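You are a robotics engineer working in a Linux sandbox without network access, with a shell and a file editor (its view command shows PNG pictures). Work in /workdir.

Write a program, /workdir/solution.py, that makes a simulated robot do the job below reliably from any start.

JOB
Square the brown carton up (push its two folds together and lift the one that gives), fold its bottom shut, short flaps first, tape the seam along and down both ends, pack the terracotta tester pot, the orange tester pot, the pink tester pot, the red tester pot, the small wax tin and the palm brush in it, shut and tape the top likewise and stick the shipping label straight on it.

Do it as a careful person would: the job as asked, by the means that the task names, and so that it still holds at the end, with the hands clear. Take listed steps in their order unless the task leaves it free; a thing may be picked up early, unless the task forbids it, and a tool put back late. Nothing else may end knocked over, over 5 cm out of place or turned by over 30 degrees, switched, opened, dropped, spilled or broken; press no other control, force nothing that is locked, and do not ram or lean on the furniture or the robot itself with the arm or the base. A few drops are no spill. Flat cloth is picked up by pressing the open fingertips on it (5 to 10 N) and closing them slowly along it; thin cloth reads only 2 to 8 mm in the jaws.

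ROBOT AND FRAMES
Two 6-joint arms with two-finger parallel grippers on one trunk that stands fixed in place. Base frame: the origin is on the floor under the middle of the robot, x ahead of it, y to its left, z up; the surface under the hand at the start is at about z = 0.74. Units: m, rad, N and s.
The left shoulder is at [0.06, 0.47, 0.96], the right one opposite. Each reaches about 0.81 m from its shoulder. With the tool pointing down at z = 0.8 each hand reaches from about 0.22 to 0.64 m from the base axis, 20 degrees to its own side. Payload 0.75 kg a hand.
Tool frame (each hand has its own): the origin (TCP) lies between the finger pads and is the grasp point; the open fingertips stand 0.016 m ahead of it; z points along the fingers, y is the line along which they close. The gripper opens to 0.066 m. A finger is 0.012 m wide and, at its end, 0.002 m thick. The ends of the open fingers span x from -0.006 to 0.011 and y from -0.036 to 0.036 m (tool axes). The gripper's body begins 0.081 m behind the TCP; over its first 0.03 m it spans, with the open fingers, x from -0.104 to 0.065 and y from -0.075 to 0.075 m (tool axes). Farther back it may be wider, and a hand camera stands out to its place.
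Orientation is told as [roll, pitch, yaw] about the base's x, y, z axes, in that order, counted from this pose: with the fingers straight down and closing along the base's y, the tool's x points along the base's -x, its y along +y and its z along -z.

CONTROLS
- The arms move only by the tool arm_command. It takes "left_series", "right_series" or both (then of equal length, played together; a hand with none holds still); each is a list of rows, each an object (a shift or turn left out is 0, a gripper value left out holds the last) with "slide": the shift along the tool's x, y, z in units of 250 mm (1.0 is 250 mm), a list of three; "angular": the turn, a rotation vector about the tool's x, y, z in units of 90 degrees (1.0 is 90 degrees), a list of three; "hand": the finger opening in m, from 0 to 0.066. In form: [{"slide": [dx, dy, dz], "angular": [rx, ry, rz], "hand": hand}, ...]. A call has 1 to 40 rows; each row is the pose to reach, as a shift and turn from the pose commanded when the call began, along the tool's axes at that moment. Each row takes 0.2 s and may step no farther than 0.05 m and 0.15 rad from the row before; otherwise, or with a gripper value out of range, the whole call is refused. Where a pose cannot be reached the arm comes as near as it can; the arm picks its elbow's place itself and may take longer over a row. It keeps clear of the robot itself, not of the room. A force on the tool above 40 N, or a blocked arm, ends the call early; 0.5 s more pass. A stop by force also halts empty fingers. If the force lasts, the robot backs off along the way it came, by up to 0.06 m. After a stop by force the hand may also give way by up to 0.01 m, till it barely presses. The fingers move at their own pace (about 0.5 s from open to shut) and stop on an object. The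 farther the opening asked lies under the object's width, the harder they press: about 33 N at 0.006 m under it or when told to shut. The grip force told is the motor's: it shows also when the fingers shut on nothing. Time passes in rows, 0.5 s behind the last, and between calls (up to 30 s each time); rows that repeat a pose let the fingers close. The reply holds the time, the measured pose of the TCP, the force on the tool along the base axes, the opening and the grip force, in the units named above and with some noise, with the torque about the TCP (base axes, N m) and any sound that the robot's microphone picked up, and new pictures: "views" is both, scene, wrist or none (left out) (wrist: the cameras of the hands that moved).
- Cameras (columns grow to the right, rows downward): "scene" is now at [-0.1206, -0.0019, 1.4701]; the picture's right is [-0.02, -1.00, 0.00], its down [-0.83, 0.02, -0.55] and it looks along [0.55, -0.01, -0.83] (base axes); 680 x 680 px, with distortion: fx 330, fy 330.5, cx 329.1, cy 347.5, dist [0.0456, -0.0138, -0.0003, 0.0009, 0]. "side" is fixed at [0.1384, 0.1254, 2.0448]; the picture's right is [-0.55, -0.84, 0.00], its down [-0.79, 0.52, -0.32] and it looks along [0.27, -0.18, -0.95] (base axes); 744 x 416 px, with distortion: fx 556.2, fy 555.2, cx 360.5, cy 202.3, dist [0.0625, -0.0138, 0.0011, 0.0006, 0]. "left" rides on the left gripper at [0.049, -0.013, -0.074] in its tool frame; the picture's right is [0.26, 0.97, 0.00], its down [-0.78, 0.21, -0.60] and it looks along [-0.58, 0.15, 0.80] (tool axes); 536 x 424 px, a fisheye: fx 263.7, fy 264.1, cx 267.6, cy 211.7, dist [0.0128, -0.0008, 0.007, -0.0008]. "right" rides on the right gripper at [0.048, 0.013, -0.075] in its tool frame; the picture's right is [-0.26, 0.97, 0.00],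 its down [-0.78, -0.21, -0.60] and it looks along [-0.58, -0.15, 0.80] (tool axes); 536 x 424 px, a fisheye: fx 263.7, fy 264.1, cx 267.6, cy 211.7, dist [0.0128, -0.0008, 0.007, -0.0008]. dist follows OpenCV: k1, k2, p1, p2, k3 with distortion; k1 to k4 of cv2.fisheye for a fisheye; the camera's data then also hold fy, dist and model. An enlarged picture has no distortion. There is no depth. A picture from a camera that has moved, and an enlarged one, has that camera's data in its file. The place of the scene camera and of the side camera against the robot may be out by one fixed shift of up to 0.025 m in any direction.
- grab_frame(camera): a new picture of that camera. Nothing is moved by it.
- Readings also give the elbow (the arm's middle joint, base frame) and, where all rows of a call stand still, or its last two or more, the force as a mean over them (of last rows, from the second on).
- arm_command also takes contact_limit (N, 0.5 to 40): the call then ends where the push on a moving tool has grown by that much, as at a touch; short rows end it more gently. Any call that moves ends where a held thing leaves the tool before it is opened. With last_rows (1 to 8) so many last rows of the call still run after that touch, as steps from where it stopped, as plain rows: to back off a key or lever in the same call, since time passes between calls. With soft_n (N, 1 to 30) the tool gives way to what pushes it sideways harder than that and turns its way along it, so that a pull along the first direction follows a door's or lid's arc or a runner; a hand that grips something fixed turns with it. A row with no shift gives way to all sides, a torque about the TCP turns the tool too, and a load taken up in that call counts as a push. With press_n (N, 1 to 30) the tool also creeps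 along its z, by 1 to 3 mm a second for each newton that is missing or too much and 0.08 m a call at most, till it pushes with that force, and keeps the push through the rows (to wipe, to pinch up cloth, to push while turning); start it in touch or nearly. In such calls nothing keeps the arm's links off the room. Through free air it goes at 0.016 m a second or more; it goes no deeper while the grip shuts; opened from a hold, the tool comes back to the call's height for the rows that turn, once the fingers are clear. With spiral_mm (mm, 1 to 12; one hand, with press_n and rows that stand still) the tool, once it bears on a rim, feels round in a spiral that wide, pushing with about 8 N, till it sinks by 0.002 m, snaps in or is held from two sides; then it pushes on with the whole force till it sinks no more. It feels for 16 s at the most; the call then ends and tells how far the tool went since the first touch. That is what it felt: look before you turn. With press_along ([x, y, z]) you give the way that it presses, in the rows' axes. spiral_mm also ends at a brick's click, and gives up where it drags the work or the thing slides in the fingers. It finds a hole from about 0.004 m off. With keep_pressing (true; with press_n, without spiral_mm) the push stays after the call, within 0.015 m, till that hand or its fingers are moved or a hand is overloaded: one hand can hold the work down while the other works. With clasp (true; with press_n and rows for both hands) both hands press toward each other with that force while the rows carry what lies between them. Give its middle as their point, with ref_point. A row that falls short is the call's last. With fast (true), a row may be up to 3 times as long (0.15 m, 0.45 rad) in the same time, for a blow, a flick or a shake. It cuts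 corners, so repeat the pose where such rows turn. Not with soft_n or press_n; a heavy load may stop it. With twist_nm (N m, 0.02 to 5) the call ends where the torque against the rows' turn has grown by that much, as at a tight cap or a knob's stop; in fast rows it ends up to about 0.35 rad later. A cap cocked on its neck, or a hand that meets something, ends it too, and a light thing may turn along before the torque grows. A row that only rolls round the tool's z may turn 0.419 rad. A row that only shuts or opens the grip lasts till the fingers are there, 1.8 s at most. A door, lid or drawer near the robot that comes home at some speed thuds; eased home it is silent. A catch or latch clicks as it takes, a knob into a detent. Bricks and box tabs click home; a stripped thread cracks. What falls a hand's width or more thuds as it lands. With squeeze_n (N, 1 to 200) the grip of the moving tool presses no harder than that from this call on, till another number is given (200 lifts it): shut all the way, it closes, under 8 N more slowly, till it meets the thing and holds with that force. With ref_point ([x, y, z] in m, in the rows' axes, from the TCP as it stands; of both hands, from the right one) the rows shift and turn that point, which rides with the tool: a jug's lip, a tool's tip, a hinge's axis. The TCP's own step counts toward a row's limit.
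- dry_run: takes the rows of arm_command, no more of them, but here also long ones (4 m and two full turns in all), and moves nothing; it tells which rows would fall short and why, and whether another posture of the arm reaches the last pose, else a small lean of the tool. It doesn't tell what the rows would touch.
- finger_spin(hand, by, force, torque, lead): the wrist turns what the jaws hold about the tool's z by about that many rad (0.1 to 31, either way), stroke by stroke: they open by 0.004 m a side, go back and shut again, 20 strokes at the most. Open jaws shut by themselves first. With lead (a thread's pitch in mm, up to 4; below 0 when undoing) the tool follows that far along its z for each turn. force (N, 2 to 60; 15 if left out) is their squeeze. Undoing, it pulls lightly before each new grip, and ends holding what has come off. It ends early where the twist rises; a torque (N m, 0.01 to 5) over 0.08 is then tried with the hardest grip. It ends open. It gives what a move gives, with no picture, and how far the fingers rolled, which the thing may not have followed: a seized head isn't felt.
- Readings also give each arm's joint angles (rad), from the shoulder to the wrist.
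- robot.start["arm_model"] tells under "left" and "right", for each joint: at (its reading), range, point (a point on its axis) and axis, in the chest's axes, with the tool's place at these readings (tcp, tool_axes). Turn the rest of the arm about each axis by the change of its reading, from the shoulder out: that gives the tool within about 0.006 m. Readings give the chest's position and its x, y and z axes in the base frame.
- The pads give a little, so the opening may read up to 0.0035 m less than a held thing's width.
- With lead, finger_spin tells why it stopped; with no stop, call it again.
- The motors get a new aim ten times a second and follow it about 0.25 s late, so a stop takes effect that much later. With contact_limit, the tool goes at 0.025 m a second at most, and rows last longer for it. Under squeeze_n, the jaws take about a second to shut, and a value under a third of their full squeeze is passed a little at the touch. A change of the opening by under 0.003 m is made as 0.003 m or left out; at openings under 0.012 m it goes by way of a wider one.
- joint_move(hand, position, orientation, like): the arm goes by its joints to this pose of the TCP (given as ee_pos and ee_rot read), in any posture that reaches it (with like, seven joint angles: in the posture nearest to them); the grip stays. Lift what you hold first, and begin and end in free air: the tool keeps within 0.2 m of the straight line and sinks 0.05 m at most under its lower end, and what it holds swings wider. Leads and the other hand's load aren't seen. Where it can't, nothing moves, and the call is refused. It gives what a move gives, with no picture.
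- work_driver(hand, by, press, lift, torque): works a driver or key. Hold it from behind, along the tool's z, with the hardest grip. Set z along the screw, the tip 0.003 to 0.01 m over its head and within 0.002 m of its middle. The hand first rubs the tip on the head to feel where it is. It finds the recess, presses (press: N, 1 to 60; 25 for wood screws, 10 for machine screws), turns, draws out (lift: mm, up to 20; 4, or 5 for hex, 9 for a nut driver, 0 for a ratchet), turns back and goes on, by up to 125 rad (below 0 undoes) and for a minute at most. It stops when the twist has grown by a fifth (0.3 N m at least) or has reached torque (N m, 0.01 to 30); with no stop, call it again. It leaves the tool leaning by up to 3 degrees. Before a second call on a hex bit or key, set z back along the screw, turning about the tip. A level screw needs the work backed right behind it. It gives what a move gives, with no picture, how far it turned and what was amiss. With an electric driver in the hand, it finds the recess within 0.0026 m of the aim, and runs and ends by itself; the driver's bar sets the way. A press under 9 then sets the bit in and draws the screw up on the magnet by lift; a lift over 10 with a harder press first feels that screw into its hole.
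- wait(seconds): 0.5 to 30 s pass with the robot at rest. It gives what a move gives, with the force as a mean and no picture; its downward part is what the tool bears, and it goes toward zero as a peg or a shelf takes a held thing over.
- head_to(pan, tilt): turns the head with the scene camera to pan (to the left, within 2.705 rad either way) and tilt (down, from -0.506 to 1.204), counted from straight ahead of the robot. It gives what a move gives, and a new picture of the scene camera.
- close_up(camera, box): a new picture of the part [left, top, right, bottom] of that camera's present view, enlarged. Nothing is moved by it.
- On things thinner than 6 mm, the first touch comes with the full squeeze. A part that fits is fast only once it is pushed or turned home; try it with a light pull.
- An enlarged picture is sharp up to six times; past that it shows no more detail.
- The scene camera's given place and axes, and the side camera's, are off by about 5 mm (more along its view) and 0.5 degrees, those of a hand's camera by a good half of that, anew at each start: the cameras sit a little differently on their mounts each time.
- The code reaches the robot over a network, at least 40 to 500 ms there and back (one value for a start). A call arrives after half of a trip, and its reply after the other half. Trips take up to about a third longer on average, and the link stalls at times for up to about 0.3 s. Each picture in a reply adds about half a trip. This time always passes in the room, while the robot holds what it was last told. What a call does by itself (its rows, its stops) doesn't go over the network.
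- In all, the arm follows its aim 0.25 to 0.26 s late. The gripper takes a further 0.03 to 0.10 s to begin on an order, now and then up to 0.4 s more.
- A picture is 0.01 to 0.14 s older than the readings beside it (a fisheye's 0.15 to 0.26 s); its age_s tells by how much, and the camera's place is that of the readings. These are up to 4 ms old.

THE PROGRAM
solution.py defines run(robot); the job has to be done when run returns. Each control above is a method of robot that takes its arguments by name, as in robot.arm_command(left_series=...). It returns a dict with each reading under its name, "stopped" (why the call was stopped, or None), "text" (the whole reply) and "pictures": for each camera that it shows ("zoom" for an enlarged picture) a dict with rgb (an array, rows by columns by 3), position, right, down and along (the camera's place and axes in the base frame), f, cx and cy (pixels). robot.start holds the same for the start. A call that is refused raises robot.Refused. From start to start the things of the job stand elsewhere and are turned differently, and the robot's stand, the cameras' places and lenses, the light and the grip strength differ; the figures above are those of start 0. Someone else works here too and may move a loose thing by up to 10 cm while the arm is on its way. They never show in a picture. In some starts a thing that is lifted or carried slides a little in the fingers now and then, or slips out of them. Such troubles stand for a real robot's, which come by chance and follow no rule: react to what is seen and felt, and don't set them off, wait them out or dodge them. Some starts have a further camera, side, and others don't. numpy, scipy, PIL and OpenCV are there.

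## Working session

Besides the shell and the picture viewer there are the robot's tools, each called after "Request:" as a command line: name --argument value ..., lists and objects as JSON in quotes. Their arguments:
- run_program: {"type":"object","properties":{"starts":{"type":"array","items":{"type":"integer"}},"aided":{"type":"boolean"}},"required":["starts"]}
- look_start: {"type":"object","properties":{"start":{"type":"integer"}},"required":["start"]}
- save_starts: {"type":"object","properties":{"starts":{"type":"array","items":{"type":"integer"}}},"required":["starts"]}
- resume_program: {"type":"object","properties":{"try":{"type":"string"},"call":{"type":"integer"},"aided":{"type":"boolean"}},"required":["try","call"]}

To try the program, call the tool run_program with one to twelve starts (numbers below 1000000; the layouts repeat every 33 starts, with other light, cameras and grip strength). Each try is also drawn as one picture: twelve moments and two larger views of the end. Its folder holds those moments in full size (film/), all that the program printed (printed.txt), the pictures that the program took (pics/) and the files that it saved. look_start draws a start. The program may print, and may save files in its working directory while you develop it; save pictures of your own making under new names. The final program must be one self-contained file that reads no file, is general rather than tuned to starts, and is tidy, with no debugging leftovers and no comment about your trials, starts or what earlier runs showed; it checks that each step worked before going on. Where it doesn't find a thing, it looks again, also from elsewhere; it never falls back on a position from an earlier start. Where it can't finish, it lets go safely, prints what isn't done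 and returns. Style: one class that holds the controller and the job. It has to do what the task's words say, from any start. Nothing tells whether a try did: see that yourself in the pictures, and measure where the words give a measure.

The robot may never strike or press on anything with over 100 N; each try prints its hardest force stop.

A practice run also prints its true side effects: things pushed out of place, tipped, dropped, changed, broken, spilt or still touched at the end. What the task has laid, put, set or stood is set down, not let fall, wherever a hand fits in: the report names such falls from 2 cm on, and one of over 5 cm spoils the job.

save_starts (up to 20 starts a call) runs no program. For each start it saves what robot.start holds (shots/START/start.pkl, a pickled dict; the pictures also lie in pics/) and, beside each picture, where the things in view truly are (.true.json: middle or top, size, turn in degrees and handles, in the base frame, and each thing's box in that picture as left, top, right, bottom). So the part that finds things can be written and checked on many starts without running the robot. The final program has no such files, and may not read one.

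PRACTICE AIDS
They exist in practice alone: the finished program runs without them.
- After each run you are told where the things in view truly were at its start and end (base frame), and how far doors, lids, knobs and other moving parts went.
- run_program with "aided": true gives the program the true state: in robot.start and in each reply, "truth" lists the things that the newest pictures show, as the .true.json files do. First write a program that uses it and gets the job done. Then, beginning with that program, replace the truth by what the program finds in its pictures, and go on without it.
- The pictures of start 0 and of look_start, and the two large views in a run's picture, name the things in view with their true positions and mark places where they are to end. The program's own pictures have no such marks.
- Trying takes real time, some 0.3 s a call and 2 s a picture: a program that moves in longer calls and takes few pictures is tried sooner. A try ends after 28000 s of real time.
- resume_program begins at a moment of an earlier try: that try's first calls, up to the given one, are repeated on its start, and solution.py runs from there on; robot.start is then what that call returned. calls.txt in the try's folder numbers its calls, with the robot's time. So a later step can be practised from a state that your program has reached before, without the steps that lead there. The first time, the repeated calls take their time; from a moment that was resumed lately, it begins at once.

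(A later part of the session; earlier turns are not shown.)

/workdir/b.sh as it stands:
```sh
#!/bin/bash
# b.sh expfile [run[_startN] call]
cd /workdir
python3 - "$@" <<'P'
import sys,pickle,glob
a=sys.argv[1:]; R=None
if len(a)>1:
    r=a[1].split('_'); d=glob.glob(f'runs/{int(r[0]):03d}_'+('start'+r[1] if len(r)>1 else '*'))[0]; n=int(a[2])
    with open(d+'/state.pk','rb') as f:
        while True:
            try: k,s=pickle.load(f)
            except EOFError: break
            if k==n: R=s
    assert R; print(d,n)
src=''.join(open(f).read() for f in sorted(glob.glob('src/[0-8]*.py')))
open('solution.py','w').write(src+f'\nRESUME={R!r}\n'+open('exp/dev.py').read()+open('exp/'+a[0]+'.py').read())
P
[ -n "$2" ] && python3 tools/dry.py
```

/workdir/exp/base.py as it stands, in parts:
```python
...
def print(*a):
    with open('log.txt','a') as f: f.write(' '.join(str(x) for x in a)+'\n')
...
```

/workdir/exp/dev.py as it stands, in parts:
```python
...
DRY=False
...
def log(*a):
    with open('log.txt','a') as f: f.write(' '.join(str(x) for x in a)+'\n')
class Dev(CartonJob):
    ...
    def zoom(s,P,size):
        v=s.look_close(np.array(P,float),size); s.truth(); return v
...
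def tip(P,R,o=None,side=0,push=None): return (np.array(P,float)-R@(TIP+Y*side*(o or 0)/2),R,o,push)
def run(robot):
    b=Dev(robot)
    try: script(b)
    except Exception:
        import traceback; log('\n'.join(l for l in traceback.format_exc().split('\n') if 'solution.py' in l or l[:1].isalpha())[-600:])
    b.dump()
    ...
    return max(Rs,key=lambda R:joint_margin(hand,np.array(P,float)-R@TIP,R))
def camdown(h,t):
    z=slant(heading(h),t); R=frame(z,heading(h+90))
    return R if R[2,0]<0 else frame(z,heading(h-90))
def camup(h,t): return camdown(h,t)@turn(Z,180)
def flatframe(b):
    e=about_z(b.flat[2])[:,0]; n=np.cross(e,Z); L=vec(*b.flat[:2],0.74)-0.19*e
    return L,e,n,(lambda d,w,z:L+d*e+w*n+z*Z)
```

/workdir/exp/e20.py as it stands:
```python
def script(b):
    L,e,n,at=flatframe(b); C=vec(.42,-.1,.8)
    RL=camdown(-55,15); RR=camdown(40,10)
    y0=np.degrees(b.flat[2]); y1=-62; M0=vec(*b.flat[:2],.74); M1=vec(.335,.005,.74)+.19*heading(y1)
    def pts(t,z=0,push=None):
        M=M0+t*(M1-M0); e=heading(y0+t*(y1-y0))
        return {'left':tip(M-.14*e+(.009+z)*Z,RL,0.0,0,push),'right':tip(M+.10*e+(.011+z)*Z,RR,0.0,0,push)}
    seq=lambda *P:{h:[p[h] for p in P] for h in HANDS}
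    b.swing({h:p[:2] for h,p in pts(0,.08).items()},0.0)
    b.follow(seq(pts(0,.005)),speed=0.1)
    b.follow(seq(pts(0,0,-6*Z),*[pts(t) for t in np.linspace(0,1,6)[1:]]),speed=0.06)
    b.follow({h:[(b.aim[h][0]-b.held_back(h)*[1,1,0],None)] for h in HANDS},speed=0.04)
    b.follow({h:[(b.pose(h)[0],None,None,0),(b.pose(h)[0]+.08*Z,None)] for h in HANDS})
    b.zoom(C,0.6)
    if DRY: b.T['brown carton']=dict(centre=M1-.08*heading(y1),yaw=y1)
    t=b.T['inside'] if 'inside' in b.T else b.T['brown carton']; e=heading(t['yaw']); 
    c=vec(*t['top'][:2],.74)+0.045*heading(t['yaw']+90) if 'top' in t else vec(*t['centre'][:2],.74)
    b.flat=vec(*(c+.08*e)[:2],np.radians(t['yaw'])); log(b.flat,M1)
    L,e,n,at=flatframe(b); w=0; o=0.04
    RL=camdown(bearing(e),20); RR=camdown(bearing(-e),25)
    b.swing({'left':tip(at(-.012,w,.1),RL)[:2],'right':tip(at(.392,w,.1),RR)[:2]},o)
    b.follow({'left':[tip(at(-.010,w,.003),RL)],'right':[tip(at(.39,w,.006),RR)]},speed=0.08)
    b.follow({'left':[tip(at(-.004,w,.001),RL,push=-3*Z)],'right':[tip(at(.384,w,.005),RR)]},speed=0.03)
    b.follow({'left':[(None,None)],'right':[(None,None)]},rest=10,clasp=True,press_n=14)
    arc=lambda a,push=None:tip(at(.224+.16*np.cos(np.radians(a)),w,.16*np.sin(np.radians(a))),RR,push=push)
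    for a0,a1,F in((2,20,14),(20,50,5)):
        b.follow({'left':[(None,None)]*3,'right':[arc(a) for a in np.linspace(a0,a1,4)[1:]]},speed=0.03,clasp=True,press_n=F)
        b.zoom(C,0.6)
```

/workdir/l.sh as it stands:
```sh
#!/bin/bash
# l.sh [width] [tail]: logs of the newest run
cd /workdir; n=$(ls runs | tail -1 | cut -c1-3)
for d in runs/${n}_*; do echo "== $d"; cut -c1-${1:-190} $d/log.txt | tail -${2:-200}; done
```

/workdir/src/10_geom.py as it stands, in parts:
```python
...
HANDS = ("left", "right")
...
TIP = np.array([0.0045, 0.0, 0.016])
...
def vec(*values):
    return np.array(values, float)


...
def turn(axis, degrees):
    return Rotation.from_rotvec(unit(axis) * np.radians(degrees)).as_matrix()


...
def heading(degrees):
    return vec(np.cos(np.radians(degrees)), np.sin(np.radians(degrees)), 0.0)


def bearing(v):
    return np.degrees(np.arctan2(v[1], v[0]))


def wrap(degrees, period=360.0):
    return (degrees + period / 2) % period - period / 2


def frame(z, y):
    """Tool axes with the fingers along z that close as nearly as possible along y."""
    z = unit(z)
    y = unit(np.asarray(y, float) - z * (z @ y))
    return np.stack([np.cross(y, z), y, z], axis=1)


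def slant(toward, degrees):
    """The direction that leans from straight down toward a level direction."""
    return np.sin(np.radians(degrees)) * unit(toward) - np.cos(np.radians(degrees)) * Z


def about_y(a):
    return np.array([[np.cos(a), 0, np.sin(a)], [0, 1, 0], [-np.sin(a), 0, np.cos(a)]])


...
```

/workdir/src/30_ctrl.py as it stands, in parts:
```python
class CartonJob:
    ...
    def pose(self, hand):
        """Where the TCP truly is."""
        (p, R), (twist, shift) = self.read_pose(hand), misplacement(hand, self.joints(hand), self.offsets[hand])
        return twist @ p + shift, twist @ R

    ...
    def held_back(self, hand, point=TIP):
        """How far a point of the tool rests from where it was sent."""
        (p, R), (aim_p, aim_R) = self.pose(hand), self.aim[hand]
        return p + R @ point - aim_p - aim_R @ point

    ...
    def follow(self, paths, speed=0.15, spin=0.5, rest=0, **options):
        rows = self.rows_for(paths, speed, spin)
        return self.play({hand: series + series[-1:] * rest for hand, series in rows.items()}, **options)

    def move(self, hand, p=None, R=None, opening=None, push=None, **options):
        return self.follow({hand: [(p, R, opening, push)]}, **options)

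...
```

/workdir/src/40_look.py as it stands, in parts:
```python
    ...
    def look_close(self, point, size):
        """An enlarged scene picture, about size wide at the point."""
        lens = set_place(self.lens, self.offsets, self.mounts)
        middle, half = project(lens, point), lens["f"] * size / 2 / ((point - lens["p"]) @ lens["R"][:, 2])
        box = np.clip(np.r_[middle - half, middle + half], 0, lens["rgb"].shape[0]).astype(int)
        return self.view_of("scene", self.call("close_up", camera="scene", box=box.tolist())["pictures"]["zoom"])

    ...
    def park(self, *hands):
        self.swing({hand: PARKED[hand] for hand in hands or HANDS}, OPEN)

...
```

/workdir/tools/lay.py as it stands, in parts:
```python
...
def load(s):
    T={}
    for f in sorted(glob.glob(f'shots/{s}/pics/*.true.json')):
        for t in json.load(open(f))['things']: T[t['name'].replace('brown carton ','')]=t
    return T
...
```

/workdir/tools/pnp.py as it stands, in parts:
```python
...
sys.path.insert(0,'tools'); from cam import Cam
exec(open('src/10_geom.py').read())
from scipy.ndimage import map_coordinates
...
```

Request:
resume_program --try "017_start22" --call 33 --aided true

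```text
start 22: the program ran to its end; ended at 132 s after 14 calls; force stops 0; side effects: kit carton left is still touched; picture: runs/028_start22/film.png
truly, at the start (base frame, m): brown carton middle [0.48, -0.005, 0.742], turned -90.0 degrees; terracotta tester pot middle [0.656, 0.117, 0.766], turned 44.0 degrees; brown carton inside top [0.435, -0.005, 0.823], turned -90.0 degrees; orange tester pot middle [0.316, 0.181, 0.766], turned 121.0 degrees; pink tester pot middle [0.449, 0.139, 0.766], turned -119.0 degrees; red tester pot middle [0.467, 0.268, 0.766], turned -69.0 degrees; small wax tin middle [0.548, 0.328, 0.754], turned -126.0 degrees; palm brush middle [0.35, 0.31, 0.771], turned 65.0 degrees; shipping label middle [0.64, 0.225, 0.815], turned -90.0 degrees; brown carton left bottom flap middle [0.393, 0.025, 0.748], turned to 0.0 degrees (shut 90.0, open 0.0); brown carton front bottom flap middle [0.389, -0.005, 0.742], turned to 0.0 degrees (shut 90.0, open 0.0); brown carton left wall middle [0.48, 0.025, 0.748], turned to 2.0 degrees (shut 90.0, open 0.0); brown carton back bottom flap middle [0.389, -0.165, 0.751], turned to 0.0 degrees (shut 90.0, open 0.0); brown carton back wall middle [0.48, -0.165, 0.751], turned to 178.0 degrees (shut 90.0, open 0.0); brown carton left top flap middle [0.567, 0.025, 0.748], turned to 0.0 degrees (shut 90.0, open 0.0); brown carton front top flap middle [0.571, -0.005, 0.742], turned to 0.0 degrees (shut 90.0, open 0.0)
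truly, at the end (base frame, m): brown carton middle [0.442, -0.162, 0.746], turned -62.0 degrees; terracotta tester pot middle [0.656, 0.117, 0.766], turned 44.0 degrees; brown carton inside top [0.404, -0.185, 0.827], turned -62.0 degrees; orange tester pot middle [0.316, 0.181, 0.766], turned 121.0 degrees; pink tester pot middle [0.449, 0.139, 0.766], turned -119.0 degrees; red tester pot middle [0.467, 0.268, 0.766], turned -69.0 degrees; small wax tin middle [0.548, 0.328, 0.754], turned -126.0 degrees; palm brush middle [0.35, 0.31, 0.771], turned 65.0 degrees; shipping label middle [0.64, 0.225, 0.815], turned -90.0 degrees; brown carton left wall middle [0.428, -0.135, 0.753], turned to 2.0 degrees (shut 90.0, open 0.0); brown carton left top flap middle [0.506, -0.095, 0.753], turned to 0.0 degrees (shut 90.0, open 0.0); brown carton left bottom flap middle [0.351, -0.176, 0.753], turned to 0.0 degrees (shut 90.0, open 0.0); brown carton front bottom flap middle [0.361, -0.204, 0.746], turned to 0.0 degrees (shut 90.0, open 0.0); brown carton front top flap middle [0.523, -0.12, 0.745], turned to 0.0 degrees (shut 90.0, open 0.0); brown carton back wall middle [0.516, -0.304, 0.75], turned to 178.0 degrees (shut 90.0, open 0.0); brown carton back bottom flap middle [0.435, -0.346, 0.75], turned to 0.0 degrees (shut 90.0, open 0.0)
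truly, parts that move: brown carton left bottom flap turns from 90 (shut) to 0 (open) degrees: 0 at the start, 0 to 0 on the way, 0 at the end; brown carton front bottom flap turns from 90 (shut) to 0 (open) degrees: 0 at the start, 0 to 0 on the way, 0 at the end; brown carton left wall turns from 90 (shut) to 0 (open) degrees: 2 at the start, 2 to 2 on the way, 2 at the end; brown carton back bottom flap turns from 90 (shut) to 0 (open) degrees: 0 at the start, 0 to 0 on the way, 0 at the end; brown carton back wall turns from 90 (shut) to 0 (open) degrees: 178 at the start, 178 to 178 on the way, 178 at the end; brown carton left top flap turns from 90 (shut) to 0 (open) degrees: 0 at the start, 0 to 0 on the way, 0 at the end; brown carton front top flap turns from 90 (shut) to 0 (open) degrees: 0 at the start, 0 to 0 on the way, 0 at the end; brown carton right bottom flap turns from 90 (shut) to 0 (open) degrees: -0 at the start, -0 to -0 on the way, 0 at the end
```

```bash
cd /workdir; ./l.sh 200; python3 -c "
import pickle;s=pickle.load(open('shots/0/start.pkl','rb'));print(s['arm_model']['left']['range'])"
```

```text
== runs/028_start22
#34 t=105 l tip=[0.479 0.054 0.829] d=[-1  0  0] dR=[0 0 0] F=[-8  7  1] o=0.0 g=24
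#34 t=105 r tip=[ 0.476 -0.186  0.83 ] d=[-1  0 -1] dR=[0 0 0] F=[-8 -6  2] o=0.0 g=24
#35 t=107 l tip=[0.479 0.054 0.753] d=[-1  1 -1] dR=[0 0 0] F=[2 0 3] o=0.0 g=24
#35 t=107 r tip=[ 0.477 -0.186  0.757] d=[-1  1  1] dR=[0 0 0] F=[2 2 2] o=0.0 g=24
#36 t=111 l tip=[ 0.372 -0.029  0.748] d=[14 10 -1] dR=[1 0 1] F=[-2 11  8] o=0.0 g=24
#36 t=111 r tip=[ 0.473 -0.249  0.754] d=[2 2 3] dR=[ 0 -1  0] F=[8 5 3] o=0.0 g=24
#37 t=112 l tip=[ 0.359 -0.038  0.748] d=[14 11 -1] dR=[1 0 1] F=[-1  9  8] o=0.0 g=24
#37 t=112 r tip=[ 0.472 -0.253  0.754] d=[3 0 3] dR=[ 0 -1  0] F=[7 4 1] o=0.0 g=25
#38 t=114 l tip=[ 0.358 -0.039  0.827] d=[ 0 -1  0] dR=[0 0 0] F=[ 0 -1 -4] o=0.0 g=25
#38 t=114 r tip=[ 0.471 -0.253  0.833] d=[-1  0 -1] dR=[0 0 0] F=[-1 -1 -5] o=0.0 g=24
  @39 brown carton [0.397, -0.08, 0.742] y-63.0 t0 | Bb=0 Bt=0 Bw=178 Fb=0 Lb=0 Lw=2 Rb=-0
[ 0.433 -0.151 -1.1  ] [ 0.424 -0.163  0.74 ]
#40 t=120 l tip=[0.341 0.028 0.838] d=[ 0 -1 -2] dR=[0 0 0] F=[ 4 -7 -1] o=40.0 g=0
#40 t=120 r tip=[ 0.525 -0.331  0.839] d=[-1  0 -1] dR=[0 0 0] F=[-12  -2   1] o=40.0 g=0
#41 t=122 l tip=[0.342 0.029 0.742] d=[-1  2 -1] dR=[0 0 0] F=[-4  6  4] o=40.0 g=0
#41 t=122 r tip=[ 0.523 -0.322  0.749] d=[-1  7  3] dR=[0 0 0] F=[-6  0  7] o=39.9 g=0
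#42 t=123 l tip=[0.344 0.026 0.74 ] d=[-1  4 -1] dR=[1 0 0] F=[-6 11  8] o=40.0 g=0
#42 t=123 r tip=[ 0.524 -0.322  0.749] d=[2 1 4] dR=[0 0 0] F=[7 1 2] o=40.2 g=1
#43 t=126 l tip=[ 0.36  -0.     0.739] d=[ 15 -22  -2] dR=[1 1 0] F=[-10  18  14] o=40.0 g=0
#43 t=126 r tip=[ 0.517 -0.305  0.751] d=[-4 19  6] dR=[ 0 -1 -1] F=[11 -2  2] o=40.0 g=0
#44 t=128 l tip=[ 0.379 -0.033  0.739] d=[ 34 -55  -2] dR=[1 1 0] F=[-7 12  5] o=40.0 g=0
#44 t=128 r tip=[ 0.486 -0.254  0.79 ] d=[-31  61  -5] dR=[-1  1  0] F=[10  3 -4] o=40.0 g=0
  @45 brown carton [0.429, -0.135, 0.742] y-62.0 t0 | Bb=0 Bt=0 Bw=178 Lb=0 Lt=0 Lw=2 Rb=0
#46 t=132 l tip=[ 0.39  -0.059  0.747] d=[ 45 -81   6] dR=[1 1 0] F=[-7 13  2] o=40.0 g=0
#46 t=132 r tip=[ 0.449 -0.185  0.843] d=[-46  88 -20] dR=[-1  1  0] F=[ 7  3 -4] o=40.0 g=0
  @47 brown carton [0.442, -0.162, 0.745] y-62.0 t2 | Bb=0 Bw=178 Fb=0 Ft=0 Lb=0 Lt=0 Lw=2
[[-3.05433, 3.05433], [-1.81514, 1.22173], [0.0, 0.0], [0.03491, 3.10669], [-3.05433, 3.05433], [-1.8326, 2.19911], [-3.05433, 3.05433]]
```

```bash
cd /workdir; python3 - <<'E'
s=open('/workdir/exp/e20.py').read()
s=s.replace("y1=-62","y1=-72").replace("vec(.335,.005,.74)","vec(.345,.045,.74)").replace("at(.39,w,.006)","at(.39,w,.004)").replace("at(.384,w,.005)","at(.384,w,.003)").replace("w,.16*np.sin(np.radians(a)))","w,.16*np.sin(np.radians(a))-.002)")
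s=s.replace("    b.follow({'left':[(None,None)],'right':[(None,None)]},rest=10,clasp=True,press_n=14)","    b.follow({'left':[(None,None)],'right':[(None,None)]},rest=10,clasp=True,press_n=14); log(b.now['text'][:200], [k for k in b.now])")
open('/workdir/exp/e20.py','w').write(s)
E
./b.sh e20 17 33
```

```text
runs/017_start22 33
DRY t=31 ok
```

Request:
resume_program --try "017_start22" --call 33 --aided true

```text
start 22: the program ran to its end; ended at 131 s after 14 calls; force stops 1, the hardest at 40 N; side effects: kit carton right is still touched; kit carton left is still touched; picture: runs/029_start22/film.png
truly, at the start (base frame, m): brown carton middle [0.48, -0.005, 0.742], turned -90.0 degrees; terracotta tester pot middle [0.656, 0.117, 0.766], turned 44.0 degrees; brown carton inside top [0.435, -0.005, 0.823], turned -90.0 degrees; orange tester pot middle [0.316, 0.181, 0.766], turned 121.0 degrees; pink tester pot middle [0.449, 0.139, 0.766], turned -119.0 degrees; red tester pot middle [0.467, 0.268, 0.766], turned -69.0 degrees; small wax tin middle [0.548, 0.328, 0.754], turned -126.0 degrees; palm brush middle [0.35, 0.31, 0.771], turned 65.0 degrees; shipping label middle [0.64, 0.225, 0.815], turned -90.0 degrees; brown carton left bottom flap middle [0.393, 0.025, 0.748], turned to 0.0 degrees (shut 90.0, open 0.0); brown carton front bottom flap middle [0.389, -0.005, 0.742], turned to 0.0 degrees (shut 90.0, open 0.0); brown carton left wall middle [0.48, 0.025, 0.748], turned to 2.0 degrees (shut 90.0, open 0.0); brown carton back bottom flap middle [0.389, -0.165, 0.751], turned to 0.0 degrees (shut 90.0, open 0.0); brown carton back wall middle [0.48, -0.165, 0.751], turned to 178.0 degrees (shut 90.0, open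 0.0); brown carton left top flap middle [0.567, 0.025, 0.748], turned to 0.0 degrees (shut 90.0, open 0.0); brown carton front top flap middle [0.571, -0.005, 0.742], turned to 0.0 degrees (shut 90.0, open 0.0)
truly, at the end (base frame, m): brown carton middle [0.41, -0.051, 0.781], turned -73.0 degrees; terracotta tester pot middle [0.656, 0.117, 0.766], turned 44.0 degrees; brown carton inside top [0.359, -0.036, 0.857], turned -73.0 degrees; orange tester pot middle [0.316, 0.181, 0.766], turned 121.0 degrees; pink tester pot middle [0.449, 0.139, 0.766], turned -119.0 degrees; red tester pot middle [0.467, 0.268, 0.766], turned -69.0 degrees; small wax tin middle [0.548, 0.328, 0.754], turned -126.0 degrees; palm brush middle [0.35, 0.31, 0.771], turned 65.0 degrees; shipping label middle [0.64, 0.225, 0.815], turned -90.0 degrees; brown carton left wall middle [0.401, -0.022, 0.776], turned to 2.0 degrees (shut 90.0, open 0.0); brown carton right wall middle [0.46, -0.221, 0.851], turned to 2.0 degrees (shut 90.0, open 0.0); brown carton left top flap middle [0.485, 0.003, 0.776], turned to 0.0 degrees (shut 90.0, open 0.0); brown carton left bottom flap middle [0.317, -0.047, 0.776], turned to 0.0 degrees (shut 90.0, open 0.0); brown carton back wall middle [0.452, -0.191, 0.846], turned to 178.0 degrees (shut 90.0, open 0.0); brown carton right top flap middle [0.544, -0.195, 0.851], turned to -0.0 degrees (shut 90.0, open 0.0); brown carton right bottom flap middle [0.377, -0.246, 0.851], turned to -0.0 degrees (shut 90.0, open 0.0)
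truly, parts that move: brown carton left bottom flap turns from 90 (shut) to 0 (open) degrees: 0 at the start, 0 to 0 on the way, 0 at the end; brown carton front bottom flap turns from 90 (shut) to 0 (open) degrees: 0 at the start, 0 to 0 on the way, 0 at the end; brown carton left wall turns from 90 (shut) to 0 (open) degrees: 2 at the start, 2 to 2 on the way, 2 at the end; brown carton back bottom flap turns from 90 (shut) to 0 (open) degrees: 0 at the start, 0 to 0 on the way, 0 at the end; brown carton back wall turns from 90 (shut) to 0 (open) degrees: 178 at the start, 178 to 178 on the way, 178 at the end; brown carton left top flap turns from 90 (shut) to 0 (open) degrees: 0 at the start, 0 to 0 on the way, 0 at the end; brown carton front top flap turns from 90 (shut) to 0 (open) degrees: 0 at the start, 0 to 0 on the way, 0 at the end; brown carton right bottom flap turns from 90 (shut) to 0 (open) degrees: -0 at the start, -0 to -0 on the way, -0 at the end
```

```bash
cd /workdir; ./l.sh 500 22
```

```text
== runs/029_start22
#40 t=120 l tip=[0.362 0.066 0.838] d=[ 0  0 -2] dR=[0 0 0] F=[ 5 -8 -3] o=40.0 g=0
#40 t=120 r tip=[ 0.473 -0.322  0.839] d=[-1  0 -1] dR=[0 0 0] F=[-9 -1  0] o=40.0 g=0
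#41 t=122 l tip=[0.362 0.066 0.742] d=[-1  1 -1] dR=[0 0 0] F=[-4  4  3] o=40.0 g=0
#41 t=122 r tip=[ 0.473 -0.316  0.745] d=[-1  4  1] dR=[0 0 0] F=[-5  1  5] o=40.0 g=1
#42 t=123 l tip=[0.364 0.064 0.74 ] d=[ 0  5 -1] dR=[0 0 0] F=[-7 10  9] o=39.9 g=0
#42 t=123 r tip=[ 0.474 -0.314  0.744] d=[2 0 1] dR=[0 0 0] F=[ 2 -1  4] o=40.0 g=0
#43 t=124 l tip=[0.367 0.061 0.739] d=[0 0 0] dR=[0 0 0] F=[ 0 -1  5] o=39.6 g=0
#43 t=124 r tip=[ 0.474 -0.314  0.742] d=[0 0 0] dR=[0 0 0] F=[-2 -1  1] o=40.0 g=0
    ['stopped in row 6 (left hand): the force on the tool passed its limit at 40 N (the readings are from after the ']
time_s: 124.3
left_ee_pos: [0.3657, 0.0655, 0.7574]
left_ee_rot: [-0.026, -0.291, -1.269]
left_force: [0.0, -0.8, 4.6]
left_mean force: [-11.79, 18.94, 16.7]
left_moment: [0.07, -0.23, 0.05]
left_open ['stopped', 'text', 'time_s', 'left_ee_pos', 'left_ee_rot', 'left_force', 'left_mean force', 'left_moment', 'left_opening', 'left_grasp_force', 'left_joint angles', 'left_elbow', 'right_ee_pos', 'right_ee_rot', 'right_force', 'right_mean force', 'right_moment', 'right_opening', 'right_grasp_force', 'right_joint angles', 'right_elbow', "left joints allow a turn about the tool's z of", "right joints allow a turn about the tool's z of", 'chest position', 'chest axes', 'head pan, tilt', 's
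#44 t=127 l tip=[0.38  0.052 0.74 ] d=[13 -9  0] dR=[1 0 0] F=[-12  23   3] o=40.0 g=0
#44 t=127 r tip=[ 0.483 -0.318  0.799] d=[ 13 -14   6] dR=[-1 -2 -3] F=[  6 -16  -2] o=39.9 g=0
  @45 brown carton [0.409, -0.057, 0.759] y-74.0 t9 | red tape gun [0.515, -0.419, 0.769] y9.0 t0 | Bw=178 Ft=0 Lb=0 Lt=0 Lw=2 Rb=-0
#46 t=131 l tip=[0.38  0.053 0.739] d=[13 -8  0] dR=[1 0 0] F=[2 4 2] o=40.0 g=0
#46 t=131 r tip=[ 0.484 -0.298  0.874] d=[ 28 -39  14] dR=[-2 -3 -5] F=[  2 -21   3] o=39.9 g=0
  @47 brown carton [0.41, -0.051, 0.781] y-73.0 t21 | Bw=178 Fb=0 Ft=0 Lb=0 Lt=0 Lw=2 Rb=-0
```

```bash
cd /workdir; cat > exp/e21.py <<'E'
def script(b):
    C=vec(.42,-.1,.8)
    L,e,n,at=flatframe(b); w=0; o=0.04
    RL=camdown(bearing(e),28); RR=camdown(bearing(-e),26)
    b.follow({'left':[tip(at(-.010,w,.003),RL)],'right':[tip(at(.389,w,.0055),RR)]},speed=0.08)
    b.follow({'left':[tip(at(-.004,w,.002),RL,push=-2*Z)],'right':[tip(at(.385,w,.005),RR)]},speed=0.03)
    arc=lambda a,over:tip(at(.224-over+.16*np.cos(np.radians(a)),w,.16*np.sin(np.radians(a))-.0005),RR)
    b.move('right',*arc(2,.032),speed=0.04)
    b.follow({'right':[arc(8,.032),arc(14,.025),arc(20,.018)]},speed=0.03); b.zoom(C,0.6)
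    b.follow({'right':[arc(a,.012) for a in (30,40,50,60)]},speed=0.05); b.zoom(C,0.6)
E
./b.sh e21 29 40
```

```text
runs/029_start22 40
DRY t=10 ok
```

Request:
resume_program --try "029_start22" --call 40 --aided true

```text
start 22: the program ran to its end; ended at 130 s after 7 calls; force stops 0; side effects: kit carton left is still touched; kit carton right is still touched; picture: runs/030_start22/film.png
truly, at the start (base frame, m): brown carton middle [0.48, -0.005, 0.742], turned -90.0 degrees; terracotta tester pot middle [0.656, 0.117, 0.766], turned 44.0 degrees; brown carton inside top [0.435, -0.005, 0.823], turned -90.0 degrees; orange tester pot middle [0.316, 0.181, 0.766], turned 121.0 degrees; pink tester pot middle [0.449, 0.139, 0.766], turned -119.0 degrees; red tester pot middle [0.467, 0.268, 0.766], turned -69.0 degrees; small wax tin middle [0.548, 0.328, 0.754], turned -126.0 degrees; palm brush middle [0.35, 0.31, 0.771], turned 65.0 degrees; shipping label middle [0.64, 0.225, 0.815], turned -90.0 degrees; brown carton left bottom flap middle [0.393, 0.025, 0.748], turned to 0.0 degrees (shut 90.0, open 0.0); brown carton front bottom flap middle [0.389, -0.005, 0.742], turned to 0.0 degrees (shut 90.0, open 0.0); brown carton left wall middle [0.48, 0.025, 0.748], turned to 2.0 degrees (shut 90.0, open 0.0); brown carton back bottom flap middle [0.389, -0.165, 0.751], turned to 0.0 degrees (shut 90.0, open 0.0); brown carton back wall middle [0.48, -0.165, 0.751], turned to 178.0 degrees (shut 90.0, open 0.0); brown carton left top flap middle [0.567, 0.025, 0.748], turned to 0.0 degrees (shut 90.0, open 0.0); brown carton front top flap middle [0.571, -0.005, 0.742], turned to 0.0 degrees (shut 90.0, open 0.0)
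truly, at the end (base frame, m): brown carton middle [0.398, -0.035, 0.784], turned -72.0 degrees; terracotta tester pot middle [0.656, 0.117, 0.766], turned 44.0 degrees; brown carton inside top [0.346, -0.019, 0.859], turned -72.0 degrees; orange tester pot middle [0.316, 0.181, 0.766], turned 121.0 degrees; pink tester pot middle [0.449, 0.139, 0.766], turned -119.0 degrees; red tester pot middle [0.467, 0.268, 0.766], turned -69.0 degrees; small wax tin middle [0.548, 0.328, 0.754], turned -126.0 degrees; palm brush middle [0.35, 0.31, 0.771], turned 65.0 degrees; shipping label middle [0.64, 0.225, 0.815], turned -90.0 degrees; brown carton left wall middle [0.389, -0.006, 0.778], turned to 2.0 degrees (shut 90.0, open 0.0); brown carton right wall middle [0.451, -0.202, 0.859], turned to 2.0 degrees (shut 90.0, open 0.0); brown carton left top flap middle [0.472, 0.02, 0.778], turned to 0.0 degrees (shut 90.0, open 0.0); brown carton back wall middle [0.442, -0.173, 0.854], turned to 178.0 degrees (shut 90.0, open 0.0); brown carton left bottom flap middle [0.306, -0.033, 0.778], turned to 0.0 degrees (shut 90.0, open 0.0); brown carton right top flap middle [0.534, -0.175, 0.859], turned to -0.0 degrees (shut 90.0, open 0.0); brown carton right bottom flap middle [0.368, -0.228, 0.859], turned to -0.0 degrees (shut 90.0, open 0.0)
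truly, parts that move: brown carton left bottom flap turns from 90 (shut) to 0 (open) degrees: 0 at the start, 0 to 0 on the way, 0 at the end; brown carton front bottom flap turns from 90 (shut) to 0 (open) degrees: 0 at the start, 0 to 0 on the way, 0 at the end; brown carton left wall turns from 90 (shut) to 0 (open) degrees: 2 at the start, 2 to 2 on the way, 2 at the end; brown carton back bottom flap turns from 90 (shut) to 0 (open) degrees: 0 at the start, 0 to 0 on the way, 0 at the end; brown carton back wall turns from 90 (shut) to 0 (open) degrees: 178 at the start, 178 to 178 on the way, 178 at the end; brown carton left top flap turns from 90 (shut) to 0 (open) degrees: 0 at the start, 0 to 0 on the way, 0 at the end; brown carton front top flap turns from 90 (shut) to 0 (open) degrees: 0 at the start, 0 to 0 on the way, 0 at the end; brown carton right bottom flap turns from 90 (shut) to 0 (open) degrees: -0 at the start, -0 to -0 on the way, -0 at the end
```

```bash
cd /workdir; ./l.sh
```

```text
== runs/030_start22
#41 t=122 l tip=[0.364 0.065 0.743] d=[0 0 0] dR=[0 0 0] F=[ 0 -2  3] o=40.0 g=0
#41 t=122 r tip=[ 0.473 -0.318  0.746] d=[0 1 1] dR=[0 0 0] F=[-7  1  7] o=40.0 g=0
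#42 t=123 l tip=[0.364 0.063 0.74 ] d=[-1  4 -2] dR=[0 0 0] F=[-5  8  7] o=40.0 g=0
#42 t=123 r tip=[ 0.474 -0.315  0.745] d=[2 0 0] dR=[0 0 0] F=[2 0 2] o=40.0 g=0
#43 t=124 r tip=[ 0.474 -0.311  0.743] d=[ 11 -28  -2] dR=[-1 -1 -2] F=[ 11 -10  -6] o=40.0 g=0
#44 t=127 r tip=[ 0.472 -0.308  0.792] d=[  8 -20  -3] dR=[-1  0 -2] F=[ 1 -8 -5] o=40.0 g=0
  @45 brown carton [0.396, -0.046, 0.756] y-74.0 t8 | red tape gun [0.515, -0.42, 0.769] y8.0 t0 | Bw=178 Ft=0 Lb=0 Lt=0 Lw=2 Rb=-0
#46 t=130 r tip=[ 0.475 -0.278  0.884] d=[ 28 -52   6] dR=[-1 -2 -5] F=[  2 -21   3] o=39.9 g=0
  @47 brown carton [0.398, -0.036, 0.784] y-72.0 t23 | Bw=178 Fb=0 Ft=0 Lb=0 Lt=0 Lw=2 Rb=-0
```

```bash
cd /workdir; cat >> exp/dev.py <<'E'
def trueflat(b):
    if DRY: return
    if 'brown carton' in b.T: t=b.T['brown carton']; c=vec(*t['centre'][:2],.74)
    else: t=b.T['inside']; c=vec(*t['top'][:2],.74)+0.045*heading(t['yaw']+90)
    yaw=t['yaw']
    ax=[v['axis'] for k,v in b.T.items() if k.endswith('wall')]
    if ax: yaw=yaw+wrap(bearing(ax[0])+90-yaw,180)
    b.flat=vec(*(c+.08*heading(yaw))[:2],np.radians(yaw))
def angle(b):
    for k,s in (('left wall',1),('right wall',1),('back wall',-1)):
        if k in b.T: return b.T[k]['now'] if s>0 else 180-b.T[k]['now']
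E
cat > exp/e21.py <<'E'
def script(b):
    C=vec(.42,-.1,.8); b.quiet=True; w=0; o=0.04
    for tl,zl,tr,zr in ((25,2,13,3),(25,2,20,6),(25,2,20,8),(25,4,20,8),(13,1,13,3),(13,1,20,8),(18,1,8,3),(25,4,13,3),(25,4,20,6),(8,1,8,3)):
        L,e,n,at=flatframe(b)
        RL=camdown(bearing(e),tl); RR=camdown(bearing(-e),tr); zl/=1e3; zr/=1e3
        b.follow({'left':[tip(at(-.012,w,.02),RL),tip(at(-.010,w,zl),RL)],'right':[tip(at(.392,w,.02),RR),tip(at(.390,w,zr),RR)]},speed=0.08)
        b.follow({'left':[tip(at(-.004,w,zl),RL)],'right':[tip(at(.384,w,zr),RR)]},speed=0.03)
        hb={h:b.held_back(h)[2] for h in HANDS}
        arc=lambda a,over:tip(at(.224-over+.16*np.cos(np.radians(a)),w,.16*np.sin(np.radians(a))-.0056+zr),RR)
        b.follow({'left':[tip(at(.004,w,zl),RL)],'right':[arc(2,.04)]},speed=0.04)
        z=[round((b.pose(h)[0]+b.pose(h)[1]@TIP)[2]*1e3-740,1) for h in HANDS]
        b.follow({'right':[arc(9,.04)]},speed=0.03); b.look_close(C,0.6)
        z2=[round((b.pose(h)[0]+b.pose(h)[1]@TIP)[2]*1e3-740,1) for h in HANDS]
        log(tl,zl,tr,zr,'hb',np.round(vec(*hb.values())*1e3,1),'z',vec(*z),vec(*z2),'F',round(b.now['right_force']@e),round(b.now['left_force']@e),'theta',angle(b))
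        b.follow({'right':[arc(2,.04)]},speed=0.04)
        b.follow({'left':[tip(at(-.014,w,zl),RL),tip(at(-.014,w,.03),RL)],'right':[arc(2,-.008),tip(at(.394,w,.03),RR)]},speed=0.06)
        b.look_close(C,0.6); trueflat(b)
E
./b.sh e21 29 40
```

```text
runs/029_start22 40
DRY t=93 ok
```

Request:
resume_program --try "029_start22" --call 40 --aided true

```text
start 22: the program ran to its end; ended at 216 s after 80 calls; force stops 0; side effects: none; picture: runs/031_start22/film.png
truly, at the start (base frame, m): brown carton middle [0.48, -0.005, 0.742], turned -90.0 degrees; terracotta tester pot middle [0.656, 0.117, 0.766], turned 44.0 degrees; brown carton inside top [0.435, -0.005, 0.823], turned -90.0 degrees; orange tester pot middle [0.316, 0.181, 0.766], turned 121.0 degrees; pink tester pot middle [0.449, 0.139, 0.766], turned -119.0 degrees; red tester pot middle [0.467, 0.268, 0.766], turned -69.0 degrees; small wax tin middle [0.548, 0.328, 0.754], turned -126.0 degrees; palm brush middle [0.35, 0.31, 0.771], turned 65.0 degrees; shipping label middle [0.64, 0.225, 0.815], turned -90.0 degrees; brown carton left bottom flap middle [0.393, 0.025, 0.748], turned to 0.0 degrees (shut 90.0, open 0.0); brown carton front bottom flap middle [0.389, -0.005, 0.742], turned to 0.0 degrees (shut 90.0, open 0.0); brown carton left wall middle [0.48, 0.025, 0.748], turned to 2.0 degrees (shut 90.0, open 0.0); brown carton back bottom flap middle [0.389, -0.165, 0.751], turned to 0.0 degrees (shut 90.0, open 0.0); brown carton back wall middle [0.48, -0.165, 0.751], turned to 178.0 degrees (shut 90.0, open 0.0); brown carton left top flap middle [0.567, 0.025, 0.748], turned to 0.0 degrees (shut 90.0, open 0.0); brown carton front top flap middle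 [0.571, -0.005, 0.742], turned to 0.0 degrees (shut 90.0, open 0.0)
truly, at the end (base frame, m): brown carton middle [0.392, 0.017, 0.742], turned -76.0 degrees; terracotta tester pot middle [0.656, 0.117, 0.766], turned 44.0 degrees; brown carton inside top [0.349, 0.006, 0.823], turned -76.0 degrees; orange tester pot middle [0.316, 0.181, 0.766], turned 121.0 degrees; pink tester pot middle [0.444, 0.162, 0.766], turned -120.0 degrees; red tester pot middle [0.467, 0.268, 0.766], turned -69.0 degrees; small wax tin middle [0.548, 0.328, 0.754], turned -126.0 degrees; palm brush middle [0.35, 0.31, 0.771], turned 65.0 degrees; shipping label middle [0.64, 0.225, 0.815], turned -90.0 degrees; brown carton left wall middle [0.385, 0.046, 0.748], turned to 2.0 degrees (shut 90.0, open 0.0); brown carton right wall middle [0.439, -0.168, 0.745], turned to 2.0 degrees (shut 90.0, open 0.0); brown carton left bottom flap middle [0.3, 0.024, 0.748], turned to 0.0 degrees (shut 90.0, open 0.0); brown carton left top flap middle [0.47, 0.068, 0.748], turned to 0.0 degrees (shut 90.0, open 0.0); brown carton back wall middle [0.432, -0.138, 0.751], turned to 178.0 degrees (shut 90.0, open 0.0); brown carton right bottom flap middle [0.355, -0.189, 0.745], turned to -0.0 degrees (shut 90.0, open 0.0); brown carton right top flap middle [0.524, -0.146, 0.745], turned to 0.0 degrees (shut 90.0, open 0.0)
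truly, parts that move: brown carton left bottom flap turns from 90 (shut) to 0 (open) degrees: 0 at the start, 0 to 0 on the way, 0 at the end; brown carton front bottom flap turns from 90 (shut) to 0 (open) degrees: 0 at the start, 0 to 0.1 on the way, 0.1 at the end; brown carton left wall turns from 90 (shut) to 0 (open) degrees: 2 at the start, 2 to 9.2 on the way, 2 at the end; brown carton back bottom flap turns from 90 (shut) to 0 (open) degrees: 0 at the start, 0 to 0 on the way, 0 at the end; brown carton back wall turns from 90 (shut) to 0 (open) degrees: 178 at the start, 170.8 to 178 on the way, 178 at the end; brown carton left top flap turns from 90 (shut) to 0 (open) degrees: 0 at the start, 0 to 0 on the way, 0 at the end; brown carton front top flap turns from 90 (shut) to 0 (open) degrees: 0 at the start, 0 to 0.1 on the way, 0.1 at the end; brown carton back top flap turns from 90 (shut) to 0 (open) degrees: 0 at the start, 0 to 0 on the way, 0 at the end
```

```bash
cd /workdir; ./l.sh
```

```text
== runs/031_start22
25 0.002 13 0.003 hb [-1.  -1.1] z [-0.1  1.3] [-0.1 20.7] F 16 -21 theta 2.0
25 0.002 20 0.006 hb [ 1.1 -1. ] z [3.  3.1] [ 2.9 23.5] F 16 -21 theta 2.0
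25 0.002 20 0.008 hb [-0.8 -1.1] z [-0.   5.5] [-0.3 25.9] F 14 -19 theta 9.2
25 0.004 20 0.008 hb [ 0.4 -0.6] z [4.3 6.5] [ 4.3 23.8] F 14 -20 theta 2.0
13 0.001 13 0.003 hb [-0.1 -1.7] z [-0.1  1.3] [-0.  18.4] F 16 -21 theta 2.0
13 0.001 20 0.008 hb [-0.7 -0.8] z [-0.3  6.4] [-0.3 24.5] F 15 -20 theta 8.5
18 0.001 8 0.003 hb [-1.6 -1.2] z [-0.5  1.9] [-0.5 19.1] F 16 -21 theta 2.0
25 0.004 13 0.003 hb [ 0.4 -1. ] z [3.5 2.2] [ 3.6 19.3] F 13 -20 theta 2.0
25 0.004 20 0.006 hb [-0.6 -1.4] z [3.  3.6] [ 3.  21.2] F 14 -21 theta 2.0
8 0.001 8 0.003 hb [-0.3 -1.6] z [0.4 1.6] [ 0.6 18.2] F 16 -19 theta 2.0
```

```bash
cd /workdir
cat > exp/e22.py <<'E'
def script(b):
    C=vec(.38,-.05,.82); w=0
    L,e,n,at=flatframe(b)
    RL=camdown(bearing(e),20); RR=camdown(bearing(-e),20)
    tz=lambda h:(b.pose(h)[0]+b.pose(h)[1]@TIP)
    b.follow({'left':[tip(at(-.012,w,.02),RL),tip(at(-.010,w,.003),RL)],'right':[tip(at(.392,w,.02),RR),tip(at(.390,w,.003),RR)]},speed=0.08)
    b.follow({'left':[tip(at(-.010,w,.001),RL,push=-3*Z)],'right':[tip(at(.390,w,.001),RR,push=-3*Z)]},speed=0.03)
    zl,zr=(tz(h)[2]-.74 for h in HANDS); zr+=0.0065
    b.follow({'left':[tip(at(-.010,w,zl),RL,push=0),tip(at(-.004,w,zl),RL)],'right':[tip(at(.39,w,zr),RR,push=0),tip(at(.384,w,zr),RR)]},speed=0.03)
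    arc=lambda a,over,R=RR:tip(at(.224-over+.16*np.cos(np.radians(a)),w,.16*np.sin(np.radians(a))-.0056+zr),R)
    b.follow({'left':[tip(at(.004,w,zl),RL)],'right':[arc(2,.042)]},speed=0.04)
    d0=np.linalg.norm(tz('left')-tz('right'))
    b.follow({'right':[arc(9,.042),arc(16,.03),arc(24,.018)]},speed=0.03); log(d0-np.linalg.norm(tz('left')-tz('right')))
    b.follow({'left':[tip(at(-.002,w,zl),RL)]*3,'right':[arc(a,.008) for a in (35,45,55)]},speed=0.05); b.zoom(C,0.6)
    b.follow({'left':[tip(at(-.002,w,zl),camdown(bearing(e),28))],'right':[arc(70,.006)]},speed=0.05); b.zoom(C,0.6)
    b.follow({'left':[tip(at(-.03,w,.02),camdown(bearing(e),20)),tip(at(-.15,w,.14),camdown(bearing(e),0))]}); b.zoom(C,0.6)
    b.park('left')
    for A in ((80,90,100),(110,120,130),(140,147)):
        b.follow({'right':[arc(a,.004,camdown(bearing(-e)-(a-70)*0.5,20+(a-70)*0.2)) for a in A]},speed=0.05); b.zoom(C,0.6)
E
./b.sh e22 29 40
```

```text
runs/029_start22 40
DRY t=14 Traceback (most recent call last):
  File "solution.py", line 586, in run
  File "solution.py", line 627, in script
  File "solution.py", line 449, in follow
  File "solution.py", line 566, in play
  File "solution.py", line 421, in play
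  File "solution.py", line 413, in led_rows
RuntimeError: the left hand can't reach [0.331 0.178 0.87 ] (joints [-0.766  0.309  1.822 -0.134  1.036  3.059])
```

```bash
cd /workdir; python3 - <<'E'
s=open('src/10_geom.py').read()
s=s.replace('''def about_y(a):''','''def leaning(toward, tilt, roll=0.0):
    """Tool axes that lean by tilt toward a bearing; unrolled, the hand's camera is on the lower side."""
    return frame(slant(heading(toward), tilt), heading(toward + 90)) @ turn(Z, roll)


def about_y(a):''',1)
open('src/10_geom.py','w').write(s)
s=open('exp/dev.py').read()
a=s.index('def camdown'); c=s.index('def camup')
s=s[:a]+'def camdown(h,t): return leaning(h,t)\n'+s[c:]
s+='''def tz(b,h): return b.pose(h)[0]+b.pose(h)[1]@TIP
'''
open('exp/dev.py','w').write(s)
E
./b.sh e22 29 40
```

```text
runs/029_start22 40
DRY t=27 ok
```

Request:
resume_program --try "029_start22" --call 40 --aided true

```text
start 22: the program ran to its end; ended at 148 s after 18 calls; force stops 0; side effects: none; picture: runs/032_start22/film.png
truly, at the start (base frame, m): brown carton middle [0.48, -0.005, 0.742], turned -90.0 degrees; terracotta tester pot middle [0.656, 0.117, 0.766], turned 44.0 degrees; brown carton inside top [0.435, -0.005, 0.823], turned -90.0 degrees; orange tester pot middle [0.316, 0.181, 0.766], turned 121.0 degrees; pink tester pot middle [0.449, 0.139, 0.766], turned -119.0 degrees; red tester pot middle [0.467, 0.268, 0.766], turned -69.0 degrees; small wax tin middle [0.548, 0.328, 0.754], turned -126.0 degrees; palm brush middle [0.35, 0.31, 0.771], turned 65.0 degrees; shipping label middle [0.64, 0.225, 0.815], turned -90.0 degrees; brown carton left bottom flap middle [0.393, 0.025, 0.748], turned to 0.0 degrees (shut 90.0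, open 0.0); brown carton front bottom flap middle [0.389, -0.005, 0.742], turned to 0.0 degrees (shut 90.0, open 0.0); brown carton left wall middle [0.48, 0.025, 0.748], turned to 2.0 degrees (shut 90.0, open 0.0); brown carton back bottom flap middle [0.389, -0.165, 0.751], turned to 0.0 degrees (shut 90.0, open 0.0); brown carton back wall middle [0.48, -0.165, 0.751], turned to 178.0 degrees (shut 90.0, open 0.0); brown carton left top flap middle [0.567, 0.025, 0.748], turned to 0.0 degrees (shut 90.0, open 0.0); brown carton front top flap middle [0.571, -0.005, 0.742], turned to 0.0 degrees (shut 90.0, open 0.0)
truly, at the end (base frame, m): brown carton middle [0.374, -0.006, 0.742], turned -77.0 degrees; terracotta tester pot middle [0.656, 0.117, 0.766], turned 44.0 degrees; brown carton inside top [0.331, -0.016, 0.823], turned -77.0 degrees; orange tester pot middle [0.316, 0.181, 0.766], turned 121.0 degrees; pink tester pot middle [0.447, 0.146, 0.766], turned -122.0 degrees; red tester pot middle [0.467, 0.268, 0.766], turned -69.0 degrees; small wax tin middle [0.548, 0.328, 0.754], turned -126.0 degrees; palm brush middle [0.35, 0.31, 0.771], turned 65.0 degrees; shipping label middle [0.64, 0.225, 0.815], turned -90.0 degrees; brown carton left wall middle [0.367, 0.028, 0.771], turned to 18.6 degrees (shut 90.0, open 0.0); brown carton left top flap middle [0.452, 0.047, 0.771], turned to 0.3 degrees (shut 90.0, open 0.0); brown carton back wall middle [0.408, -0.154, 0.797], turned to 161.4 degrees (shut 90.0, open 0.0); brown carton left bottom flap middle [0.281, 0.008, 0.771], turned to 0.0 degrees (shut 90.0, open 0.0); brown carton front top flap middle [0.463, 0.014, 0.742], turned to 0.7 degrees (shut 90.0, open 0.0); brown carton front bottom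 flap middle [0.285, -0.026, 0.742], turned to 1.1 degrees (shut 90.0, open 0.0); brown carton back top flap middle [0.497, -0.134, 0.797], turned to 0.0 degrees (shut 90.0, open 0.0)
truly, parts that move: brown carton left bottom flap turns from 90 (shut) to 0 (open) degrees: 0 at the start, 0 to 0 on the way, 0 at the end; brown carton front bottom flap turns from 90 (shut) to 0 (open) degrees: 0 at the start, 0 to 1.1 on the way, 1.1 at the end; brown carton left wall turns from 90 (shut) to 0 (open) degrees: 2 at the start, 2 to 72.5 on the way, 18.6 at the end; brown carton back bottom flap turns from 90 (shut) to 0 (open) degrees: 0 at the start, 0 to 0.1 on the way, 0.1 at the end; brown carton back wall turns from 90 (shut) to 0 (open) degrees: 178 at the start, 107.5 to 178 on the way, 161.4 at the end; brown carton left top flap turns from 90 (shut) to 0 (open) degrees: 0 at the start, 0 to 0.3 on the way, 0.3 at the end; brown carton front top flap turns from 90 (shut) to 0 (open) degrees: 0 at the start, 0 to 0.7 on the way, 0.7 at the end; brown carton back top flap turns from 90 (shut) to 0 (open) degrees: 0 at the start, 0 to 0 on the way, 0 at the end
```

```bash
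cd /workdir; ./l.sh 150; python3 tools/m.py last -k zoom -c 3 -s 420
```

```text
== runs/032_start22
#41 t=122 l tip=[0.365 0.065 0.743] d=[2 0 0] dR=[0 0 0] F=[-4  4  3] o=40.0 g=0
#41 t=122 r tip=[ 0.474 -0.32   0.743] d=[1 0 0] dR=[0 0 0] F=[1 1 3] o=40.0 g=0
#42 t=123 l tip=[0.365 0.065 0.74 ] d=[ 1  0 -1] dR=[0 0 0] F=[0 1 4] o=40.0 g=0
#42 t=123 r tip=[ 0.474 -0.32   0.742] d=[1 0 1] dR=[0 0 0] F=[-1 -1 10] o=40.2 g=1
#43 t=124 l tip=[0.367 0.061 0.74 ] d=[2 2 0] dR=[0 0 0] F=[-5  9  4] o=40.0 g=0
#43 t=124 r tip=[ 0.472 -0.315  0.747] d=[ 0 -1 -2] dR=[0 0 0] F=[ 8  1 -4] o=40.0 g=0
#44 t=126 l tip=[0.367 0.062 0.74 ] d=[ 0 10  0] dR=[1 1 0] F=[-12  19  13] o=40.0 g=0
#44 t=126 r tip=[ 0.477 -0.314  0.747] d=[ 17 -40  -2] dR=[-1 -1 -3] F=[  7 -16  -2] o=40.0 g=1
#45 t=129 r tip=[ 0.472 -0.306  0.806] d=[  9 -23  -2] dR=[-1  0 -2] F=[ 0 -8 -4] o=40.0 g=0
0.0030391611945868036
#46 t=131 l tip=[0.367 0.062 0.74 ] d=[2 5 0] dR=[0 0 0] F=[ 3 -3 -2] o=40.0 g=0
#46 t=131 r tip=[ 0.455 -0.249  0.873] d=[ 4 -9  0] dR=[0 0 0] F=[ 2 -2 -3] o=40.0 g=0
  @47 brown carton [0.396, -0.05, 0.743] y-74.0 t0 | Bt=0 Bw=125 Ft=0 Lb=0 Lt=0 Lw=55 Rb=-0
#48 t=133 l tip=[0.367 0.06  0.74 ] d=[2 2 0] dR=[0 0 0] F=[ 4 -4 -3] o=40.0 g=0
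#48 t=133 r tip=[ 0.444 -0.211  0.893] d=[ 3 -4  0] dR=[0 0 0] F=[-1 -3 -3] o=40.0 g=0
  @49 brown carton [0.396, -0.053, 0.743] y-74.0 t1 | Bw=108 Lb=0 Lt=0 Lw=72 Rb=-0 Rt=-0 Rw=72
#50 t=136 l tip=[0.324 0.198 0.88 ] d=[ 0 -1  0] dR=[0 0 0] F=[ 5 -5 -2] o=40.0 g=0
  @51 brown carton [0.374, -0.006, 0.742] y-77.0 t0 | Bb=0 Bt=0 Bw=161 Lb=0 Lt=0 Lw=19 Rb=-0
#52 t=140 l tip=[0.294 0.419 0.984] d=[-1 -1  0] dR=[0 0 0] F=[ 5 -2  1] o=66.0 g=0
#53 t=143 r tip=[ 0.418 -0.128  0.902] d=[-1  1  1] dR=[0 0 0] F=[5 4 0] o=40.0 g=0
  @54 brown carton [0.374, -0.006, 0.742] y-77.0 t0 | Bb=0 Bt=0 Bw=161 Ft=1 Lt=0 Lw=19 Rb=-0
#55 t=145 r tip=[ 0.396 -0.057  0.866] d=[-2  1  1] dR=[0 0 0] F=[2 1 3] o=40.0 g=0
  @56 brown carton [0.374, -0.006, 0.742] y-77.0 t0 | Bb=0 Bt=0 Bw=161 Ft=1 Lb=0 Lt=0 Lw=19
#57 t=147 r tip=[ 0.389 -0.026  0.83 ] d=[-1  1  0] dR=[0 0 0] F=[2 0 2] o=40.0 g=0
  @58 brown carton [0.374, -0.006, 0.742] y-77.0 t0 | Bt=0 Bw=161 Fb=1 Ft=1 Lb=0 Lt=0 Lw=19
runs/032_start22 6
```

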